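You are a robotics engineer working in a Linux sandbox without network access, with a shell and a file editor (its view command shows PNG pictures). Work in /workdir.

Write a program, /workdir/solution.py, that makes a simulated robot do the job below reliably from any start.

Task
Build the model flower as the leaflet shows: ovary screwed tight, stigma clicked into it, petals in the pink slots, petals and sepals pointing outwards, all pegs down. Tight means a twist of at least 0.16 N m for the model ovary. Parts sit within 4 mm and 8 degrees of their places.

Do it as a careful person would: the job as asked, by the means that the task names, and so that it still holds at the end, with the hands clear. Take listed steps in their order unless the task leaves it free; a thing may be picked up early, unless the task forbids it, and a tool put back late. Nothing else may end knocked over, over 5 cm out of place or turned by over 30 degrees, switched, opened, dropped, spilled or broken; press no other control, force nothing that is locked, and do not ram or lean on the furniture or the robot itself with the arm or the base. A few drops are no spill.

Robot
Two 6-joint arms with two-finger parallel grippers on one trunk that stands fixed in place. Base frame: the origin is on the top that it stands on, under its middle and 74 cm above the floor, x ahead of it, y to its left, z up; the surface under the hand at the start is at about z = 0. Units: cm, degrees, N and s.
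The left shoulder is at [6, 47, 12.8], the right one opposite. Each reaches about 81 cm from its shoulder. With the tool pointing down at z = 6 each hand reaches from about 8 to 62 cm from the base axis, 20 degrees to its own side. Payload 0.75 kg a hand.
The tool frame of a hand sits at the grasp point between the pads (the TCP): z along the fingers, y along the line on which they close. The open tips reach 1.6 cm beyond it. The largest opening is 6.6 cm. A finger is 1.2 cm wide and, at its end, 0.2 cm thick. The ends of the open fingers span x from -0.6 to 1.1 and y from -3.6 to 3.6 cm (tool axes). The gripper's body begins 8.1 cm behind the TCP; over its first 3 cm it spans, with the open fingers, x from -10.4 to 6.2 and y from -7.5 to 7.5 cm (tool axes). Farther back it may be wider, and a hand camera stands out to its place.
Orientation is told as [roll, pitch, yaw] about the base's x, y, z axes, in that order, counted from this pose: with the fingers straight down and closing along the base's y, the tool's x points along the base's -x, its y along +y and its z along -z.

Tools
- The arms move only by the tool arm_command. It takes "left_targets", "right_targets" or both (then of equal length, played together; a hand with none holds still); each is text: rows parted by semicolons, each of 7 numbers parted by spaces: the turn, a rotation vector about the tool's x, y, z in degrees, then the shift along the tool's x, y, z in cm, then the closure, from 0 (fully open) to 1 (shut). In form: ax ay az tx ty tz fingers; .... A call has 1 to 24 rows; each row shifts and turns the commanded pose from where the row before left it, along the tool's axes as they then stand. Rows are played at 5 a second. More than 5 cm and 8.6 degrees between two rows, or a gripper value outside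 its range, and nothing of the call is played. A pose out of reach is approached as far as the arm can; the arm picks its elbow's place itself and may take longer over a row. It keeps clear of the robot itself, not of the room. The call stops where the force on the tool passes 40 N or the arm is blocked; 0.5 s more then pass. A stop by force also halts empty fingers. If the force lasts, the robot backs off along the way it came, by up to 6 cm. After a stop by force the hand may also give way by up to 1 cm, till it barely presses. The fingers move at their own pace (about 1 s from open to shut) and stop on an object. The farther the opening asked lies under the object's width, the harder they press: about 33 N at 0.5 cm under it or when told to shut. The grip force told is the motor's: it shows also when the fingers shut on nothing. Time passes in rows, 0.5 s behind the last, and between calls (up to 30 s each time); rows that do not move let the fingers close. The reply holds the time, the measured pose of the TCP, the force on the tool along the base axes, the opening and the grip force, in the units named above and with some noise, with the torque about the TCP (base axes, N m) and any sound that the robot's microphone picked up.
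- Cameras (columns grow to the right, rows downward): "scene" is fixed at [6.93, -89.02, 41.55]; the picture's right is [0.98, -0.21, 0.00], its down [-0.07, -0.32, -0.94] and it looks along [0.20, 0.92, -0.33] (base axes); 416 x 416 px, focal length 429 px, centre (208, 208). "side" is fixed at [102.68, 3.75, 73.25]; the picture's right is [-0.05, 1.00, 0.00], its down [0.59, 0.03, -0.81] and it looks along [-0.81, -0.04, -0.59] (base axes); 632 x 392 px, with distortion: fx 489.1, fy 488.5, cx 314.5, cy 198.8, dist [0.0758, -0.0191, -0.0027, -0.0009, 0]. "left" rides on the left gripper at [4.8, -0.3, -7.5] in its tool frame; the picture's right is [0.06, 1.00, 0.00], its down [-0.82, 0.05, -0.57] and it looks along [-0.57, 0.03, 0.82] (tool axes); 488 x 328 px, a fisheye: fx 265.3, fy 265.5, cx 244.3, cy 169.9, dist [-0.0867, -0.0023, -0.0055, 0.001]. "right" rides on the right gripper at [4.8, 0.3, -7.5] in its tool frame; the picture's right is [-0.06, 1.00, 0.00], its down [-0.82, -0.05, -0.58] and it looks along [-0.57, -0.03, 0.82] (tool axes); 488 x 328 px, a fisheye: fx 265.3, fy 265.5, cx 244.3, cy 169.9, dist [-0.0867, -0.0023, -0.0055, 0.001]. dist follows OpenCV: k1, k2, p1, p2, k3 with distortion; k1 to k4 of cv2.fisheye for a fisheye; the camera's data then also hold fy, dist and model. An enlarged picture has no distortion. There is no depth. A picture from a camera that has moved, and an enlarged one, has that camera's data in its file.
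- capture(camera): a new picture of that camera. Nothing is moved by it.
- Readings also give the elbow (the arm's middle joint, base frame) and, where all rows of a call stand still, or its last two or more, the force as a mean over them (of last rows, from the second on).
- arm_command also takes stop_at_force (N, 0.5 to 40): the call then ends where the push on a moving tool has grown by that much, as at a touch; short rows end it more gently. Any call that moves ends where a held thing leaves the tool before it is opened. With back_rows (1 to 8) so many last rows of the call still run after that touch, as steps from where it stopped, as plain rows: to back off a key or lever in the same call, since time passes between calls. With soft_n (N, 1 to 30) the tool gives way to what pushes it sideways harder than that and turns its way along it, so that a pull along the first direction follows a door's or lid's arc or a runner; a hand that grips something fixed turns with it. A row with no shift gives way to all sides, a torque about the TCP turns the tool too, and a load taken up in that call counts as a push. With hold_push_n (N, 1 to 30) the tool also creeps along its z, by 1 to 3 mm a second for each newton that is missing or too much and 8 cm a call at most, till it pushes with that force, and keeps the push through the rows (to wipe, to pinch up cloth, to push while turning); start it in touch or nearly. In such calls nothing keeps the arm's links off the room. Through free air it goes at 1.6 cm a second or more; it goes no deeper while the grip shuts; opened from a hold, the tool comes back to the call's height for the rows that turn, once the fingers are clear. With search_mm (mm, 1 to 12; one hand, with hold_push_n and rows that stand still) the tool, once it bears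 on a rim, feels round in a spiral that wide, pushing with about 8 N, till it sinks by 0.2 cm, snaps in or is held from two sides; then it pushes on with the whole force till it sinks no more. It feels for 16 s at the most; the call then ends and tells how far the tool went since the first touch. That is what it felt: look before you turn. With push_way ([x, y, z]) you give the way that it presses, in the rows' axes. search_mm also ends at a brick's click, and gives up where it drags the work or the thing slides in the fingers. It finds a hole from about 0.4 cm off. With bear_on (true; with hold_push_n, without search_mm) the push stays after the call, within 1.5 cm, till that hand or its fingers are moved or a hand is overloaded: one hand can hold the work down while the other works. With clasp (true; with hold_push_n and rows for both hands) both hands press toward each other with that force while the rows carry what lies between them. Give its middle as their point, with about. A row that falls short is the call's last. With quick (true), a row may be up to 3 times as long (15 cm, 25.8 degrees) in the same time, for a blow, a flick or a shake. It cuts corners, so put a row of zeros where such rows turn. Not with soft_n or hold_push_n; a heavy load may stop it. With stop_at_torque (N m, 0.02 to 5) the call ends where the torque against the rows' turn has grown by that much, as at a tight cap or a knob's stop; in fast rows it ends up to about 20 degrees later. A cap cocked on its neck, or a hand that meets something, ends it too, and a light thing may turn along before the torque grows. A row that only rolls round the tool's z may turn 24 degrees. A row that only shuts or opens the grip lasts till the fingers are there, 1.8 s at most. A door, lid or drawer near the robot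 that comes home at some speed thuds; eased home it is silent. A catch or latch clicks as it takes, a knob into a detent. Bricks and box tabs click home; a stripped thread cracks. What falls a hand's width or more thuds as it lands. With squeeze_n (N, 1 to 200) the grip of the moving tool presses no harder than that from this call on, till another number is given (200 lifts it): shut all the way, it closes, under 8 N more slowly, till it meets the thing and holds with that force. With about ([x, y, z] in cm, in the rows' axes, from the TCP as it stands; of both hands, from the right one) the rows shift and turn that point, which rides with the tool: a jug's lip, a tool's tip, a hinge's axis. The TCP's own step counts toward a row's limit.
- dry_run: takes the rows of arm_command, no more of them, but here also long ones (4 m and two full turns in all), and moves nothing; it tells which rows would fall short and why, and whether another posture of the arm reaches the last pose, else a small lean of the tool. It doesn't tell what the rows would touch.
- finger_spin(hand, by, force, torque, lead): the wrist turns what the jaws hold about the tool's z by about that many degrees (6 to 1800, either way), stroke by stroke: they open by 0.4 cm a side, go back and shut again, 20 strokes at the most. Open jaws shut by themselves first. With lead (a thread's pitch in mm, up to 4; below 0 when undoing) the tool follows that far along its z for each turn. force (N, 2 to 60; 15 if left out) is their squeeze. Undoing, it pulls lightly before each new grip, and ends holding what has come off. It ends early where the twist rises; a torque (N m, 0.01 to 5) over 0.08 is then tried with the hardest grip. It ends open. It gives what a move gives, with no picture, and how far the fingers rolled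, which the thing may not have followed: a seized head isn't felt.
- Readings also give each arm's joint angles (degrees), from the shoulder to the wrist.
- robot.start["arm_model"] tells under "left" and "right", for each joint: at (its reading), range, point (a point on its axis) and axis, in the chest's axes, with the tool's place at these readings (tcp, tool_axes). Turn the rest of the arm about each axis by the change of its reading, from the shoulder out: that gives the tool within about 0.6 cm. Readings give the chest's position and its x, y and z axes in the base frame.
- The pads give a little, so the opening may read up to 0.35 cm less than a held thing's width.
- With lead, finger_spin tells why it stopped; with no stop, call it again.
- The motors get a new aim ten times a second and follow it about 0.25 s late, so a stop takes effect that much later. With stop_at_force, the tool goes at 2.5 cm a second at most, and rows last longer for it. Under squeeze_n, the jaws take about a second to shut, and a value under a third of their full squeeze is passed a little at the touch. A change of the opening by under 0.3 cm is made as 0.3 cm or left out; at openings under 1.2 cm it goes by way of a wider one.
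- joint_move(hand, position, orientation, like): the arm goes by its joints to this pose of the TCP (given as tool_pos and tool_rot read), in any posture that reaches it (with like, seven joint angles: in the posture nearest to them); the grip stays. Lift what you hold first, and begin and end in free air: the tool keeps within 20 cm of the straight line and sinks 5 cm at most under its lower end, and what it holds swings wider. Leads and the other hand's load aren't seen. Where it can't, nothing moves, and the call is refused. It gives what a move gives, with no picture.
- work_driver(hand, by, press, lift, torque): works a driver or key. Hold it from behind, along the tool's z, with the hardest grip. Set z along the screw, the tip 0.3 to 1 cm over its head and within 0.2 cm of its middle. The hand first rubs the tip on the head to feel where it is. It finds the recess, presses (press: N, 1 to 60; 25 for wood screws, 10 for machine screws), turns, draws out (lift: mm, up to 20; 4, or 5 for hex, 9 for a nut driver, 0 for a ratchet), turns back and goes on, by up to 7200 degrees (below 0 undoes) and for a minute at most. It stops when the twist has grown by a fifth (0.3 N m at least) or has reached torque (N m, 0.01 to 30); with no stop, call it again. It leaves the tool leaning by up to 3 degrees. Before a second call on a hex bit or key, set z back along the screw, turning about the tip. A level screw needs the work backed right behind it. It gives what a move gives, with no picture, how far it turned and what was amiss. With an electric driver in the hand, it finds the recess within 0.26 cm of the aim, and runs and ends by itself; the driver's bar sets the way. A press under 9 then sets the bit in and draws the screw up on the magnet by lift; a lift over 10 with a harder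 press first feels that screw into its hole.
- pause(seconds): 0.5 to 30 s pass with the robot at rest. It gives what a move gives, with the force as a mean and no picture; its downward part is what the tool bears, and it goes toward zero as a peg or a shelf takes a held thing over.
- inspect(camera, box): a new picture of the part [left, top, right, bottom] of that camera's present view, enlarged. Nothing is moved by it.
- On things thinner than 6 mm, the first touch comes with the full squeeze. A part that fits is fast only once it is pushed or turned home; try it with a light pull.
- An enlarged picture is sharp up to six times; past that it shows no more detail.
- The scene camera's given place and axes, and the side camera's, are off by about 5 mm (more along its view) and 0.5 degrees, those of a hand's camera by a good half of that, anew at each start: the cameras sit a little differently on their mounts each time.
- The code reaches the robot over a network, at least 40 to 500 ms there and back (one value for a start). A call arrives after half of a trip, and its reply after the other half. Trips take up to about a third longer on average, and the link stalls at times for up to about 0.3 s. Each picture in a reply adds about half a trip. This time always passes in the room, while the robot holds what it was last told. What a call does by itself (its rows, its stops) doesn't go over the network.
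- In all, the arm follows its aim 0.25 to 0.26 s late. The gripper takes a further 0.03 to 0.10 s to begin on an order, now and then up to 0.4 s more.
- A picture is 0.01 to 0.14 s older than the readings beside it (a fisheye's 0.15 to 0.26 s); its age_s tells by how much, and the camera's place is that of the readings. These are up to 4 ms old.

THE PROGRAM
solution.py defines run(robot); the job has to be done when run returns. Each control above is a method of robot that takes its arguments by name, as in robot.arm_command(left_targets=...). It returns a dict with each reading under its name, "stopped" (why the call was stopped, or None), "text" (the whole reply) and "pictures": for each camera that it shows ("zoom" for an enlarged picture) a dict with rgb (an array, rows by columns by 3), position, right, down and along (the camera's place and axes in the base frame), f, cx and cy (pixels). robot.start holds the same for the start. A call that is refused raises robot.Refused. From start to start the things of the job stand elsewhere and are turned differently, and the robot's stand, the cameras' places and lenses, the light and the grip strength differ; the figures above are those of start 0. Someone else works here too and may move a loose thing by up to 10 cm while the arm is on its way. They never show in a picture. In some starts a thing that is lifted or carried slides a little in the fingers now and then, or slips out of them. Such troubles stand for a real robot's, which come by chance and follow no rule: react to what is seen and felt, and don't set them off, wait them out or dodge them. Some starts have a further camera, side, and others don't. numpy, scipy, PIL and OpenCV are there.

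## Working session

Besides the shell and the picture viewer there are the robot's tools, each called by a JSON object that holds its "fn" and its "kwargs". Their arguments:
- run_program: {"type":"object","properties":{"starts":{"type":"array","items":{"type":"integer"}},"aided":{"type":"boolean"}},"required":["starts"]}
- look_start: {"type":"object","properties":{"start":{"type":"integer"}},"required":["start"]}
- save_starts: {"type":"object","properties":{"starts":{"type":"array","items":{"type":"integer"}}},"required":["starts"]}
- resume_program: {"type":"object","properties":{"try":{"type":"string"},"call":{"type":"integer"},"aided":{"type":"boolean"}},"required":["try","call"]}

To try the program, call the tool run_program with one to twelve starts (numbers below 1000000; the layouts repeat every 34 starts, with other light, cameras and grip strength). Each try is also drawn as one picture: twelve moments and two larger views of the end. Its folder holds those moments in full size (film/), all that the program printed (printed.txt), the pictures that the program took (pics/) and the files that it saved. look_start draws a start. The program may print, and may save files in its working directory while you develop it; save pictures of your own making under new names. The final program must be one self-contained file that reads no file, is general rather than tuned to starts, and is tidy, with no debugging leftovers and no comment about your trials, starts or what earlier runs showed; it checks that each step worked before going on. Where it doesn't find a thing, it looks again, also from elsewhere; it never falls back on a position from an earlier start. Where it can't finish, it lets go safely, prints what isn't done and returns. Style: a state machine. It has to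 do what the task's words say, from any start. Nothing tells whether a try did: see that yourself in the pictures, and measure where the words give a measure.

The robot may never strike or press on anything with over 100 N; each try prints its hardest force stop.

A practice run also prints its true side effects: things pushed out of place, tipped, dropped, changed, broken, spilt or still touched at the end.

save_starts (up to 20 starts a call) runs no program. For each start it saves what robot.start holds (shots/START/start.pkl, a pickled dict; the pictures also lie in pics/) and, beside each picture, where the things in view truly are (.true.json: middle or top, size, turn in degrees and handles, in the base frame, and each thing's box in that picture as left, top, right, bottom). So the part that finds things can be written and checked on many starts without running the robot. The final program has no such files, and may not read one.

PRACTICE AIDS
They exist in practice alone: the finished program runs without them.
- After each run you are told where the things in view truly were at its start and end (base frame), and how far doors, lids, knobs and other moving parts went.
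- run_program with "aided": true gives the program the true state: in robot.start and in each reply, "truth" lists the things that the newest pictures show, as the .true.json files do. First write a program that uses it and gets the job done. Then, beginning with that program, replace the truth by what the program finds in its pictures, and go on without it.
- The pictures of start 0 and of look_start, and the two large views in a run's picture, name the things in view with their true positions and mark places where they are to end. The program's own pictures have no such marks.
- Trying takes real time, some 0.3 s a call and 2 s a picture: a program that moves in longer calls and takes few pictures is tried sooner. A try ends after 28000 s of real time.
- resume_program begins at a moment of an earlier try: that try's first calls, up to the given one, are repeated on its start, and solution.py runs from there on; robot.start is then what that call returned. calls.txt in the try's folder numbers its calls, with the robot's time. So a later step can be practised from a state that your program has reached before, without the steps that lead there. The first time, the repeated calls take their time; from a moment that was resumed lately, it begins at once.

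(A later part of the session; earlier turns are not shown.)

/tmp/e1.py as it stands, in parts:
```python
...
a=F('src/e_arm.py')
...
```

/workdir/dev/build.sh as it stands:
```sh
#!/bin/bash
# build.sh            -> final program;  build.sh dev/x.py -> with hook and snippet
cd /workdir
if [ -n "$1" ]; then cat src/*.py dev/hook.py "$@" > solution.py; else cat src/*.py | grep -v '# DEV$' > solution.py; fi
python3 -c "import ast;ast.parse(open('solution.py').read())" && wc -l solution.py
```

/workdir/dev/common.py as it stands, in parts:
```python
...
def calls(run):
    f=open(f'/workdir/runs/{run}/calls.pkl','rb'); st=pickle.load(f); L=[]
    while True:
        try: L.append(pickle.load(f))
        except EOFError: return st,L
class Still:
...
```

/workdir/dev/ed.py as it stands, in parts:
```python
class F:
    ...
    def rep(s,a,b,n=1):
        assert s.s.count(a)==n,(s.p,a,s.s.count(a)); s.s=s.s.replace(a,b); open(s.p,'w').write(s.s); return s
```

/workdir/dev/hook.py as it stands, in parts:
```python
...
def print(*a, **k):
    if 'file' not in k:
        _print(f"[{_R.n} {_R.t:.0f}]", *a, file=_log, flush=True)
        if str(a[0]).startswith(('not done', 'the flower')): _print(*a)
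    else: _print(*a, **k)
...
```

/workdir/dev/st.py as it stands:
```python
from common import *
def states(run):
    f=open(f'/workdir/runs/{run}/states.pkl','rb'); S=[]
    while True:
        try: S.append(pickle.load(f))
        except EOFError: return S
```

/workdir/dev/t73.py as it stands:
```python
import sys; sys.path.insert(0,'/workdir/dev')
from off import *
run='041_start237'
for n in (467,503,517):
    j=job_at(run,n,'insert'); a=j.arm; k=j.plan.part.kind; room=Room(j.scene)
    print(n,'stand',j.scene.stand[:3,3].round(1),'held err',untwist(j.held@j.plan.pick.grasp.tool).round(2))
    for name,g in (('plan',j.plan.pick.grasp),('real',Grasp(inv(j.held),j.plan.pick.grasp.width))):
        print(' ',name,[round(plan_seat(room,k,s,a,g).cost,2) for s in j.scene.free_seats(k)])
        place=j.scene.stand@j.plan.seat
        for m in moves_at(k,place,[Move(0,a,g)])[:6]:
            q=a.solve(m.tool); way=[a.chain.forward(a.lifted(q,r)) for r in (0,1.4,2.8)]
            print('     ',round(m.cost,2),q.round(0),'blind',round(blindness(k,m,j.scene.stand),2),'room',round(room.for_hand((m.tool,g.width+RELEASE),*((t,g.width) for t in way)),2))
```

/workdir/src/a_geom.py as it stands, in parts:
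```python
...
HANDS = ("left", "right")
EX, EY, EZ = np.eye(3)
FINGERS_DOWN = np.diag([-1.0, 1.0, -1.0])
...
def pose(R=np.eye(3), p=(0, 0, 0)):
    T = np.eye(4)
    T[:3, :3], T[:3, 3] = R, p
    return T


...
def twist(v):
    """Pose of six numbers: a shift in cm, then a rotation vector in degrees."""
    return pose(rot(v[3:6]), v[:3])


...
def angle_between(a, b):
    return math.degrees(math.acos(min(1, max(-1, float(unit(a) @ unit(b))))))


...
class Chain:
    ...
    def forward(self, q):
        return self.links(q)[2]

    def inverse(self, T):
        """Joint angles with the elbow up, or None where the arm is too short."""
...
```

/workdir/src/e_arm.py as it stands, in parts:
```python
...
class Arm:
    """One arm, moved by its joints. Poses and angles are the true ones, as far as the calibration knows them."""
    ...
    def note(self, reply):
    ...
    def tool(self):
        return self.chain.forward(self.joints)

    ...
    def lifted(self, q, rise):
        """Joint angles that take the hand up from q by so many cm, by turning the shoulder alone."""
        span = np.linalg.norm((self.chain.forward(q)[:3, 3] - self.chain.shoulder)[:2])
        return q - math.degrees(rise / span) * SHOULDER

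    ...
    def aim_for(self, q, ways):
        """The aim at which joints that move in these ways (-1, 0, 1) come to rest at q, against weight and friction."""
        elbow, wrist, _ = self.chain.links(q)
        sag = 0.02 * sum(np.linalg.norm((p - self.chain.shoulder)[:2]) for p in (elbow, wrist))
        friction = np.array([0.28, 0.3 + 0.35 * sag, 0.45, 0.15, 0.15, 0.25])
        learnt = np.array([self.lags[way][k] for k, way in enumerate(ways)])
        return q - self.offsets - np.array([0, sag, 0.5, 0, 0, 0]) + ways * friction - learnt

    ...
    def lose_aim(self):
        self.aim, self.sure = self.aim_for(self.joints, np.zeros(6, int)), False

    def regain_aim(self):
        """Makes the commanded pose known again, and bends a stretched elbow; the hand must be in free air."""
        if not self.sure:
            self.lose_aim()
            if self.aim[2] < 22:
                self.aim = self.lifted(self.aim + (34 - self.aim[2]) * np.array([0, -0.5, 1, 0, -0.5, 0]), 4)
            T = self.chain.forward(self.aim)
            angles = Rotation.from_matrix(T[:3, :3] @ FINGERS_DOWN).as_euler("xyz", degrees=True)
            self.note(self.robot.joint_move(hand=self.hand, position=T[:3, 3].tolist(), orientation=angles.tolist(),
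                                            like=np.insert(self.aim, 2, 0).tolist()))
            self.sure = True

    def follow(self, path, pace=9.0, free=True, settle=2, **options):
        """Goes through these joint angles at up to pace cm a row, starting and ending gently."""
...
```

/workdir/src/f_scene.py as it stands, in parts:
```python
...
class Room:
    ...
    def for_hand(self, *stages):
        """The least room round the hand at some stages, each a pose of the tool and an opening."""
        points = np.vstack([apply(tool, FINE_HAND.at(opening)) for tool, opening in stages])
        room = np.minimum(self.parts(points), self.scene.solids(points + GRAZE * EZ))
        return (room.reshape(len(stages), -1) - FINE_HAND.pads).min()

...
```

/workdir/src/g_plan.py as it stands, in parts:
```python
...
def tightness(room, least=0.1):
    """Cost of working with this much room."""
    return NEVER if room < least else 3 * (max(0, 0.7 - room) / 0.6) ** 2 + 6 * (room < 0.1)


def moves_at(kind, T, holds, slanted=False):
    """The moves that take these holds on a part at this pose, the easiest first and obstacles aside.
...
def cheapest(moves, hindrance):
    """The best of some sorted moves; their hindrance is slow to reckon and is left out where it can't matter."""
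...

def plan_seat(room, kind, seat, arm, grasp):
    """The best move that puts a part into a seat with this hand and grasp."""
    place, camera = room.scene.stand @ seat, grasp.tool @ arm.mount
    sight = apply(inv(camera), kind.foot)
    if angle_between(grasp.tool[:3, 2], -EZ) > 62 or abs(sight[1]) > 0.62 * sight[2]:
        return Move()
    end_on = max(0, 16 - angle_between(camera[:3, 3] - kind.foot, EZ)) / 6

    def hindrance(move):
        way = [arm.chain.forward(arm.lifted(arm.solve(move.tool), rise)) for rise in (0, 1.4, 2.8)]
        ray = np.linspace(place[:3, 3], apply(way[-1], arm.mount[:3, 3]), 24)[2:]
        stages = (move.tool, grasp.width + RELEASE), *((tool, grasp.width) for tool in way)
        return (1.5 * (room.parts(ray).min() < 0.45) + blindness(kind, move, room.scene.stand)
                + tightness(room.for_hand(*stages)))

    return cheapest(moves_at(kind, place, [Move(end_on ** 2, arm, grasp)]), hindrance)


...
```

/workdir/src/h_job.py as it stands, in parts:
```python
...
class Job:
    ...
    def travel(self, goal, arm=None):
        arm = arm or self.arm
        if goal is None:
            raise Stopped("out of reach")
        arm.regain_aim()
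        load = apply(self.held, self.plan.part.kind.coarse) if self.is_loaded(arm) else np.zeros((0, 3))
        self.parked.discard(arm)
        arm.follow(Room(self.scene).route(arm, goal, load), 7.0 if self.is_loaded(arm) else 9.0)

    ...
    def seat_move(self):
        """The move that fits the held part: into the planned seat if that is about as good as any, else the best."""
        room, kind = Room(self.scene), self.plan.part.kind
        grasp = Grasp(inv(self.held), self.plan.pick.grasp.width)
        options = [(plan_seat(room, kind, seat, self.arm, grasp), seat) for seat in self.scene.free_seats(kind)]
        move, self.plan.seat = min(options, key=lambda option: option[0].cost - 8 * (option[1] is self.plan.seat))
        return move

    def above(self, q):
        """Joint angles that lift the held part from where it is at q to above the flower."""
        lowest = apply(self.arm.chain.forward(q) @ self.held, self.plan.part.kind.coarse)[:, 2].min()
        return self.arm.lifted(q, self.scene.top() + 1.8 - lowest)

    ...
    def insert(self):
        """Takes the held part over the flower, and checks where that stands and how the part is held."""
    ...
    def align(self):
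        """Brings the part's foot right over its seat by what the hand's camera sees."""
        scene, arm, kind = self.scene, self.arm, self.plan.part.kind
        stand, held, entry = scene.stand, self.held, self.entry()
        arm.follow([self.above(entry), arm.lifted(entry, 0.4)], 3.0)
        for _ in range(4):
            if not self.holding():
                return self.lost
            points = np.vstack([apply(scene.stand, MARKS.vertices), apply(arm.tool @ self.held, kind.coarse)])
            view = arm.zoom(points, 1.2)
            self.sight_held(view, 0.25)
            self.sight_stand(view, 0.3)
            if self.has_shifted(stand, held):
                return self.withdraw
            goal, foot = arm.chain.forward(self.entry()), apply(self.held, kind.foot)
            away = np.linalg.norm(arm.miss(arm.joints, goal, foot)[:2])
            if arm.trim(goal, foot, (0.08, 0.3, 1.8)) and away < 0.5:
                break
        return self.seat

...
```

```bash
cd /workdir && cat > dev/t77.py <<'E'
import sys; sys.path.insert(0,'/workdir/dev')
from st import *
np.set_printoptions(precision=2,floatmode='fixed',sign=' ')
def series(run):
    st,L=calls(run); A={h:Arm(Still(st),h) for h in HANDS}; T={}; W={h:np.zeros(6,int) for h in HANDS}; last={}; out={h:[] for h in HANDS}
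    for k,(n,kw,o) in enumerate(L):
        if isinstance(o,str) or n in('capture','inspect'): continue
        if n=='joint_move':
            h=kw['hand']; T[h]=pose(Rotation.from_euler('xyz',kw['orientation'],degrees=True).as_matrix()@FINGERS_DOWN,kw['position']); last[h]=A[h].chain.inverse(T[h]); out[h].append((k+1,None,None,None)); continue
        h='left' if 'left_targets' in kw else 'right'; a=A[h]; a.note(o)
        if h not in T: continue
        rows=np.array([[float(v) for v in r.split()] for r in kw[h+'_targets'].split(';')])
        for r in rows:
            T[h]=T[h]@twist([*r[3:6],*r[:3]]); q=a.chain.inverse(T[h])
            if q is None: break
            mv=np.abs(q-last[h])>0.3; W[h]=np.where(mv,np.sign(q-last[h]),W[h]).astype(int); last[h]=np.where(mv,q,last[h])
        if o['stopped'] or q is None: del T[h]; continue
        if kw.get('quick') and len(rows)>5 and 'stop_at_torque' not in kw:
            want=q+(a.read-a.aim_for(a.read,W[h])); E=a.chain.forward(a.read); F=a.chain.forward(want)
            out[h].append((k+1,E[:3,3]-F[:3,3],a.read-want,a.read))
    return out
if __name__=='__main__':
  if len(sys.argv)>2 and sys.argv[2] in HANDS:
    for k,d,m,q in series(sys.argv[1])[sys.argv[2]]: print(k,'JM' if d is None else f'{d} {m} {q.round(0)}')
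  else:
    for r in sorted(sum([glob.glob(f'/workdir/runs/{x}_start*') for x in sys.argv[1:]],[])):
        run=r.split('/')[-1]; o=series(run); s=''
        for h in HANDS:
            D=np.array([x[1] for x in o[h] if x[1] is not None]); M=np.array([np.abs(x[2]).max() for x in o[h] if x[1] is not None])
            s+=f' {h} first{np.median(D[:8],0)} last{np.median(D[-8:],0)} miss>2:{(M>2).sum():2d}/{len(M)}'
        print(run,s)
E
python3 dev/t77.py 041_start236 left | head -40; python3 dev/t77.py 040 041
```

```text
1 JM
2 [ 0.02 -0.06 -0.15] [ 0.24 -0.59  0.66 -0.06 -0.97  0.43] [ 10.00 -33.00 112.00  -0.00 100.00  10.00]
19 [-0.38  0.04  0.36] [ 0.38 -0.41 -0.02 -0.11  0.36  0.19] [63.00 29.00 43.00 -0.00 92.00  0.00]
21 [-0.00  0.25  0.13] [-0.13 -0.81  1.13  0.20 -0.28 -0.05] [ 74.00  36.00  35.00 -27.00  95.00 -66.00]
23 [-0.09  0.20 -0.07] [ 0.07 -0.42  0.69 -0.36 -0.23  0.09] [  53.00   16.00   74.00   13.00   60.00 -145.00]
25 [-0.01  0.06 -0.01] [-0.00 -0.05  0.06 -0.09  0.09 -0.18] [ 47.00  29.00  52.00  23.00  86.00 -40.00]
27 [ 0.07  0.07  0.05] [ 0.02  0.25 -0.65 -0.35  0.57  0.16] [ 53.00  32.00  44.00  19.00  89.00  67.00]
29 [ 0.03  0.05  0.13] [-0.18 -0.31  0.21  0.42 -0.28 -0.26] [ 78.00  25.00  59.00 -28.00  73.00 148.00]
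31 [ 0.07  0.15  0.19] [-0.14 -0.41 -0.03 -0.21  0.08  0.04] [ 63.00 -14.00 101.00  11.00 102.00  65.00]
33 [ 0.10  0.05 -0.10] [-0.13  0.05  0.15 -0.18 -0.06 -0.16] [ 68.00  -9.00  96.00   4.00 108.00  29.00]
35 [-0.04 -0.11  0.04] [ 0.10  0.01 -0.11  0.21  0.12  0.03] [ 24.00  -8.00  95.00 -15.00 103.00 -58.00]
37 [-0.32  0.06  0.05] [ 0.12 -1.16  0.75 -0.04 -0.33  0.20] [  16.00  -29.00  120.00  -17.00   86.00 -103.00]
39 [ 0.06 -0.13  0.08] [ 0.04  0.45 -0.88 -0.03  0.43  0.04] [  54.00   24.00   53.00  -15.00   96.00 -128.00]
41 [-0.01 -0.03  0.06] [-0.18 -0.41  0.11  0.25 -0.35 -0.19] [ 10.00 -32.00 112.00  -2.00 102.00  10.00]
53 [-0.10  0.13  0.03] [-0.05 -0.27  0.37 -0.00  0.01  0.00] [ 37.00  27.00  85.00  21.00  58.00 -63.00]
61 [-0.37 -0.01  0.02] [ 0.31 -0.30  0.39 -0.11 -0.03 -0.02] [  54.00   27.00   81.00   47.00   39.00  111.00]
74 [-0.12  0.44 -0.09] [-1.42 -0.72  0.62  0.08 -0.47 -1.53] [  9.00 -33.00 112.00  -3.00 102.00   9.00]
226 [ 0.20  0.37 -0.18] [-0.55  0.57 -0.36 -0.19  0.03 -0.42] [  -3.00    3.00  119.00   24.00   63.00 -105.00]
235 [-0.34  0.31 -0.31] [-0.01 -2.65  5.28  0.54 -2.11  1.22] [ 70.00  46.00  33.00 -37.00  78.00  66.00]
404 [-0.01  0.41 -0.28] [-1.53 -0.53  0.85  0.23 -0.83 -1.61] [  9.00 -32.00 112.00  -2.00 103.00   7.00]
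428 [ 0.22  0.06 -0.43] [-0.82  0.48  0.36  0.04 -1.14 -0.36] [ 80.00 -10.00 136.00 -33.00  65.00 112.00]
437 [-0.24  0.25 -0.64] [ 0.11 -1.96  4.84  0.04 -2.80 -0.33] [ 62.00  42.00  38.00   6.00  67.00 -19.00]
474 [ 0.08  0.15 -0.25] [-0.28  0.01  0.50  0.04 -0.63 -0.46] [  44.00   11.00  109.00   18.00   76.00 -126.00]
485 [ 0.00  0.35 -0.33] [-0.20 -0.93  2.25 -0.03 -0.92 -0.62] [ 53.00  38.00  41.00  15.00  87.00 -61.00]
522 [ 0.16  0.73 -0.35] [-0.95 -0.39  1.29 -0.17 -1.07 -0.96] [ 33.00  17.00  98.00   9.00  77.00  46.00]
533 [-0.30  0.31 -0.14] [ 0.06 -1.32  2.50  0.23 -1.30  0.42] [  67.00   30.00   54.00   -7.00   81.00 -150.00]
571 [-0.20  0.51 -0.15] [-1.78 -0.82  0.80  0.24 -0.43 -1.71] [  9.00 -32.00 112.00  -2.00 103.00   9.00]
040_start174  left first[-0.07  0.12  0.02] last[-0.09 -0.13  0.07] miss>2: 1/34 right first[-0.09 -0.03 -0.07] last[-0.11  0.03  0.22] miss>2: 0/43
040_start175  left first[-0.01  0.04 -0.03] last[-0.06  0.08  0.07] miss>2: 0/35 right first[ 0.03 -0.05 -0.02] last[ 0.07 -0.21  0.04] miss>2: 1/50
040_start177  left first[-0.07  0.08  0.02] last[-0.02  0.13  0.01] miss>2: 1/35 right first[ 0.01 -0.07  0.03] last[-0.14 -0.20  0.08] miss>2: 1/47
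040_start178  left first[-0.07  0.05  0.09] last[-0.12  0.04  0.10] miss>2: 0/27 right first[-0.02 -0.04  0.01] last[-0.11  0.03  0.21] miss>2: 0/48
040_start180  left first[-0.04  0.08  0.04] last[ 0.04 -0.01  0.17] miss>2: 0/38 right first[-0.02 -0.03  0.01] last[-0.17  0.12  0.11] miss>2: 0/38
040_start182  left first[-0.02  0.07 -0.01] last[-0.01  0.04  0.00] miss>2: 0/33 right first[-0.04 -0.08  0.04] last[-0.32 -0.15 -0.09] miss>2: 0/44
040_start184  left first[-0.05  0.03  0.00] last[ 0.01  0.04  0.02] miss>2: 0/38 right first[ 0.05 -0.09 -0.01] last[-0.17 -0.17 -0.08] miss>2: 2/38
040_start185  left first[-0.05 -0.02 -0.01] last[-0.06 -0.13  0.06] miss>2: 0/30 right first[ 0.01 -0.01 -0.04] last[ 0.02 -0.16 -0.13] miss>2: 0/82
040_start188  left first[-0.05  0.10 -0.06] last[-0.13  0.15 -0.04] miss>2: 0/33 right first[-0.01 -0.10 -0.04] last[-0.13  0.12 -0.29] miss>2: 2/42
040_start190  left first[-0.08  0.03 -0.02] last[-0.04 -0.10 -0.07] miss>2: 0/28 right first[-0.02 -0.05 -0.00] last[-0.04  0.21  0.06] miss>2: 2/57
040_start193  left first[-0.10  0.05  0.03] last[-0.03  0.03  0.09] miss>2: 0/39 right first[-0.05 -0.04  0.01] last[ 0.05 -0.12 -0.12] miss>2: 1/59
040_start201  left first[-0.02  0.10  0.06] last[ 0.02 -0.01 -0.06] miss>2: 1/36 right first[-0.02 -0.05 -0.06] last[ 0.06 -0.16  0.08] miss>2: 0/48
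041_start185  left first[-0.01  0.01  0.02] last[-0.12  0.09 -0.04] miss>2: 0/34 right first[-0.02 -0.02 -0.03] last[-0.20 -0.08  0.09] miss>2: 0/43
041_start204  left first[-0.05  0.09  0.01] last[ 0.09  0.07 -0.01] miss>2: 0/31 right first[-0.06 -0.05 -0.06] last[-0.07  0.01 -0.13] miss>2: 0/54
041_start206  left first[-0.09  0.06  0.01] last[-0.10 -0.00  0.07] miss>2: 0/38 right first[-0.06 -0.11 -0.01] last[-0.10  0.05  0.03] miss>2: 0/37
041_start213  left first[ 0.00  0.09  0.01] last[-0.67 -0.27 -0.01] miss>2: 1/31 right first[-0.07 -0.09  0.01] last[-0.07 -0.06  0.05] miss>2: 1/50
041_start219  left first[-0.02  0.03 -0.05] last[-0.14  0.12  0.07] miss>2: 0/27 right first[-0.05 -0.02 -0.01] last[-0.14 -0.05  0.14] miss>2: 0/49
041_start220  left first[ 0.02  0.06 -0.05] last[-0.20  0.08 -0.07] miss>2: 0/43 right first[-0.01 -0.01 -0.04] last[-0.11  0.00 -0.09] miss>2: 0/37
041_start222  left first[ 0.03 -0.09 -0.10] last[ 0.02 -0.05  0.09] miss>2: 2/33 right first[-0.01  0.02  0.02] last[ 0.03  0.06  0.01] miss>2: 1/43
041_start227  left first[-0.07  0.07  0.06] last[-0.09  0.07  0.33] miss>2: 2/29 right first[-0.03 -0.04 -0.02] last[-0.25 -0.04 -0.08] miss>2: 0/50
041_start228  left first[-0.07  0.08 -0.03] last[-0.31 -0.09 -0.06] miss>2: 0/41 right first[-0.08 -0.10 -0.02] last[ 0.09 -0.12  0.30] miss>2: 0/47
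041_start235  left first[-0.01  0.13  0.08] last[-0.11  0.07  0.06] miss>2: 0/35 right first[-0.07 -0.01 -0.00] last[-0.19 -0.23  0.07] miss>2: 1/48
041_start236  left first[ 0.01  0.06  0.09] last[-0.00  0.33 -0.30] miss>2: 4/26 right first[-0.10 -0.06 -0.00] last[ 0.01 -0.34  0.02] miss>2: 0/51
041_start237  left first[-0.07  0.09  0.07] last[-0.03  0.14 -0.07] miss>2: 0/55 right first[-0.03 -0.10  0.06] last[ 0.03 -0.11  0.06] miss>2: 1/50
```

```bash
cd /workdir && for r in runs/03[679]_start* runs/04[01]_start*; do grep -B3 GIVE_BACK $r/log.txt | grep -v '^--' | sed 's/  */ /g; s/sight_//' | cut -c1-95 | tr '\n' '|' | sed "s/GIVE_BACK|/GIVE_BACK\n/g" | sed "s/^/$(basename $r) /" ; done | cut -c1-260; grep -n 'FINE_HAND\|GRAZE\|RELEASE\|SLACK' src/f_scene.py | head; sed -n 1,32p src/f_scene.py
```

```text
037_start129 [260 373] held True pic 69 q 0.90 t 0.90 seen 0.49 n3 [ 0.06 0.03 0.29 0.38 14.46 -0.82]|[260 373] stand True pic 69 q 1.00 t 1.00 seen 0.10 n1 [-0.03 0.01 -0. 0.04 0.07 0.03]|[260 373] INSERT|[260 373] GIVE_BACK
037_start134 [279 416] stand True pic 78 q 0.80 t 0.80 seen 0.07 n1 [ 0.02 0.13 0.01 -0.09 -0.1 -0.03]|[279 416] WITHDRAW|[280 418] INSERT|[280 418] GIVE_BACK
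039_start136 [64 114] stand True pic 27 q 0.52 t 0.52 seen 0.78 n1 [ 0. 0.01 -0.01 0.12 0.24 -0.07]|[64 114] WITHDRAW|[65 115] INSERT|[65 115] GIVE_BACK
040_start193 [299 441] stand True pic 78 q 0.91 t 0.91 seen 0.12 n1 [ 0.01 -0.03 0.03 -0.02 -0. -0. ]|[299 441] WITHDRAW|[300 443] INSERT|[300 443] GIVE_BACK
040_start193 [338 506] held True pic 91 q 0.86 t 0.86 seen 0.48 n3 [ 0.02 0. 0.05 -0.17 14.69 0.21]|[338 506] stand True pic 91 q 0.96 t 0.96 seen 0.19 n1 [ 0. -0.01 -0.07 0.04 -0.1 0.08]|[338 506] INSERT|[338 506] GIVE_BACK
041_start237 [466 736] CARRY|[467 736] held True pic 110 q 0.99 t 0.99 seen 0.87 n1 [ 0.05 -0.03 -0.02 -0.07 0.7 0.3 ]|[467 736] INSERT|[467 736] GIVE_BACK
041_start237 [502 792] CARRY|[503 792] held True pic 117 q 0.99 t 0.99 seen 0.88 n1 [ 0.2 -0.03 0.09 -0.45 1.44 0.35]|[503 792] INSERT|[503 792] GIVE_BACK
041_start237 [516 818] CARRY|[517 818] held True pic 119 q 0.98 t 0.98 seen 0.89 n1 [ 0.1 -0.03 0.01 -0.04 0.03 0.19]|[517 818] INSERT|[517 818] GIVE_BACK
6:SLACK, RELEASE = 0.55, 0.35  # room between each finger and a part on the way to it, and on letting go
7:GRAZE = 0.25  # the tips may come this much nearer to what lies under them than to other things
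23:                    & (beside > inner + 0.08) & (beside < outer + SLACK + 0.1)).any()
129:FINE_HAND, COARSE_HAND = HandCloud(0.35, 0.8, 2.4), HandCloud(1.0, 2.0, 3.6)
228:        points = np.vstack([apply(tool, FINE_HAND.at(opening)) for tool, opening in stages])
229:        room = np.minimum(self.parts(points), self.scene.solids(points + GRAZE * EZ))
230:        return (room.reshape(len(stages), -1) - FINE_HAND.pads).min()


# ---------------------------------------------------------------- kinds of parts and ways to hold them

PAD = np.array([0.35, 0, 1.2])
SLACK, RELEASE = 0.55, 0.35  # room between each finger and a part on the way to it, and on letting go
GRAZE = 0.25  # the tips may come this much nearer to what lies under them than to other things


class Grasp:
    """The tool's pose in a part's axes, and the width of the part between the fingers."""

    def __init__(self, tool, width, cost=0.0):
        self.tool, self.width, self.cost = tool, width, cost
        self.wide = min(6.6, width + 3.2)

    def fits(self, cloud):
        """Whether the fingers can shut without meeting another piece of the part."""
        x, y, z = apply(inv(self.tool), cloud).T
        x0, x1, inner, outer = (np.interp(z, FINGER[:, 0], column) for column in FINGER.T[1:])
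        beside = np.abs(y) - self.width / 2
        return not ((z < TIP[2] + 0.1) & (x > x0 - 0.1) & (x < x1 + 0.1)
                    & (beside > inner + 0.08) & (beside < outer + SLACK + 0.1)).any()


class Kind:
    """One kind of part.

    holds: rows of azimuths, leans toward the camera's side, point of contact, width and cost of its grasps.
    rests: directions of the part that point up when it lies still, the handiest first.
    depth: how far it sinks into its seat. squeeze: the hardest grip that it gets, in N.
    Round parts are the same at any turn about their axis.
```

```bash
cd /workdir && cp -r src /tmp/src_041 && python3 - <<'E'
import sys; sys.path.insert(0,'/workdir/dev')
from ed import F
g=F('src/g_plan.py')
g.rep('''def plan_seat(room, kind, seat, arm, grasp):
    """The best move that puts a part into a seat with this hand and grasp."""
''','''def plan_seat(room, kind, seat, arm, grasp, slack=0.0):
    """The best move that puts a part into a seat with this hand and grasp.

    slack widens the limits for a part that is in hand, where it never sits quite as planned.
    """
''')
g=F('src/g_plan.py')
g.rep('''    if angle_between(grasp.tool[:3, 2], -EZ) > 62 or abs(sight[1]) > 0.62 * sight[2]:
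''','''    if max(angle_between(grasp.tool[:3, 2], -EZ) / 62, abs(sight[1]) / max(0.62 * sight[2], 1e-6)) > 1 + slack:
''')
F('src/g_plan.py').rep('''                + tightness(room.for_hand(*stages)))

    return cheapest(moves_at(kind, place''','''                + tightness(room.for_hand(*stages), 0.1 - slack))

    return cheapest(moves_at(kind, place''')
F('src/h_job.py').rep('''plan_seat(room, kind, seat, self.arm, grasp), seat)''','''plan_seat(room, kind, seat, self.arm, grasp, 0.1), seat)''')
F('src/e_arm.py').rep('''        """Makes the commanded pose known again, and bends a stretched elbow; the hand must be in free air."""
        if not self.sure:
            self.lose_aim()
            if self.aim[2] < 22:
                self.aim = self.lifted(self.aim + (34 - self.aim[2]) * np.array([0, -0.5, 1, 0, -0.5, 0]), 4)
            T = self.chain.forward(self.aim)
            angles = Rotation.from_matrix(T[:3, :3] @ FINGERS_DOWN).as_euler("xyz", degrees=True)
            self.note(self.robot.joint_move(hand=self.hand, position=T[:3, 3].tolist(), orientation=angles.tolist(),
                                            like=np.insert(self.aim, 2, 0).tolist()))
            self.sure = True
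''','''        """Sets the commanded pose anew, as stops reset it and rows let it drift, and bends a stretched elbow.

        The hand must be in free air.
        """
        self.lose_aim()
        if self.aim[2] < 22:
            self.aim = self.lifted(self.aim + (34 - self.aim[2]) * np.array([0, -0.5, 1, 0, -0.5, 0]), 4)
        T = self.chain.forward(self.aim)
        angles = Rotation.from_matrix(T[:3, :3] @ FINGERS_DOWN).as_euler("xyz", degrees=True)
        self.note(self.robot.joint_move(hand=self.hand, position=T[:3, 3].tolist(), orientation=angles.tolist(),
                                        like=np.insert(self.aim, 2, 0).tolist()))
        self.sure = True
''')
F('src/h_job.py').rep('''        arm.regain_aim()
        load = apply''','''        if not arm.sure:
            arm.regain_aim()
        load = apply''')
F('src/h_job.py').rep('''        arm.follow([self.above(entry), arm.lifted(entry, 0.4)], 3.0)
''','''        arm.regain_aim()
        arm.follow([self.above(entry), arm.lifted(entry, 0.4)], 3.0)
''')
E
awk 'length>120' src/*.py; grep -n 'regain_aim' src/*.py; cd dev && python3 t73.py | grep -E 'plan|real' ; sed -i 's/plan_seat(room,k,s,a,g)/plan_seat(room,k,s,a,g,.1)/' t73.py; python3 t73.py | grep -E 'real'
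```

```text
src/e_arm.py:145:    def regain_aim(self):
src/h_job.py:62:            arm.regain_aim()
src/h_job.py:484:        arm.regain_aim()
src/h_job.py:623:        arm.regain_aim()
  plan [np.float64(3.09), np.float64(0.3), np.float64(0.3), np.float64(0.3)]
  real [1000.0, 1000.0, 1000.0, 1000.0]
  plan [np.float64(3.17), np.float64(0.29), np.float64(0.29)]
  real [1000.0, 1000.0, 1000.0]
  plan [np.float64(3.17), np.float64(0.29), np.float64(0.29)]
  real [1000.0, 1000.0, 1000.0]
  real [np.float64(2.8), np.float64(0.31), np.float64(0.31), np.float64(0.31)]
  real [np.float64(3.14), np.float64(0.31), np.float64(0.31)]
  real [np.float64(3.5), np.float64(0.34), np.float64(0.3)]
```

```bash
cd /workdir && python3 - <<'E'
import sys; sys.path.insert(0,'/workdir/dev')
from ed import F
F('src/g_plan.py').rep('''    if max(angle_between(grasp.tool[:3, 2], -EZ) / 62, abs(sight[1]) / max(0.62 * sight[2], 1e-6)) > 1 + slack:
''','''    if angle_between(grasp.tool[:3, 2], -EZ) > 62 * (1 + slack) or abs(sight[1]) > 0.62 * (1 + slack) * sight[2]:
''')
E
awk 'length>120' src/*.py; dev/build.sh dev/e7.py
```

```text
2289 solution.py
```

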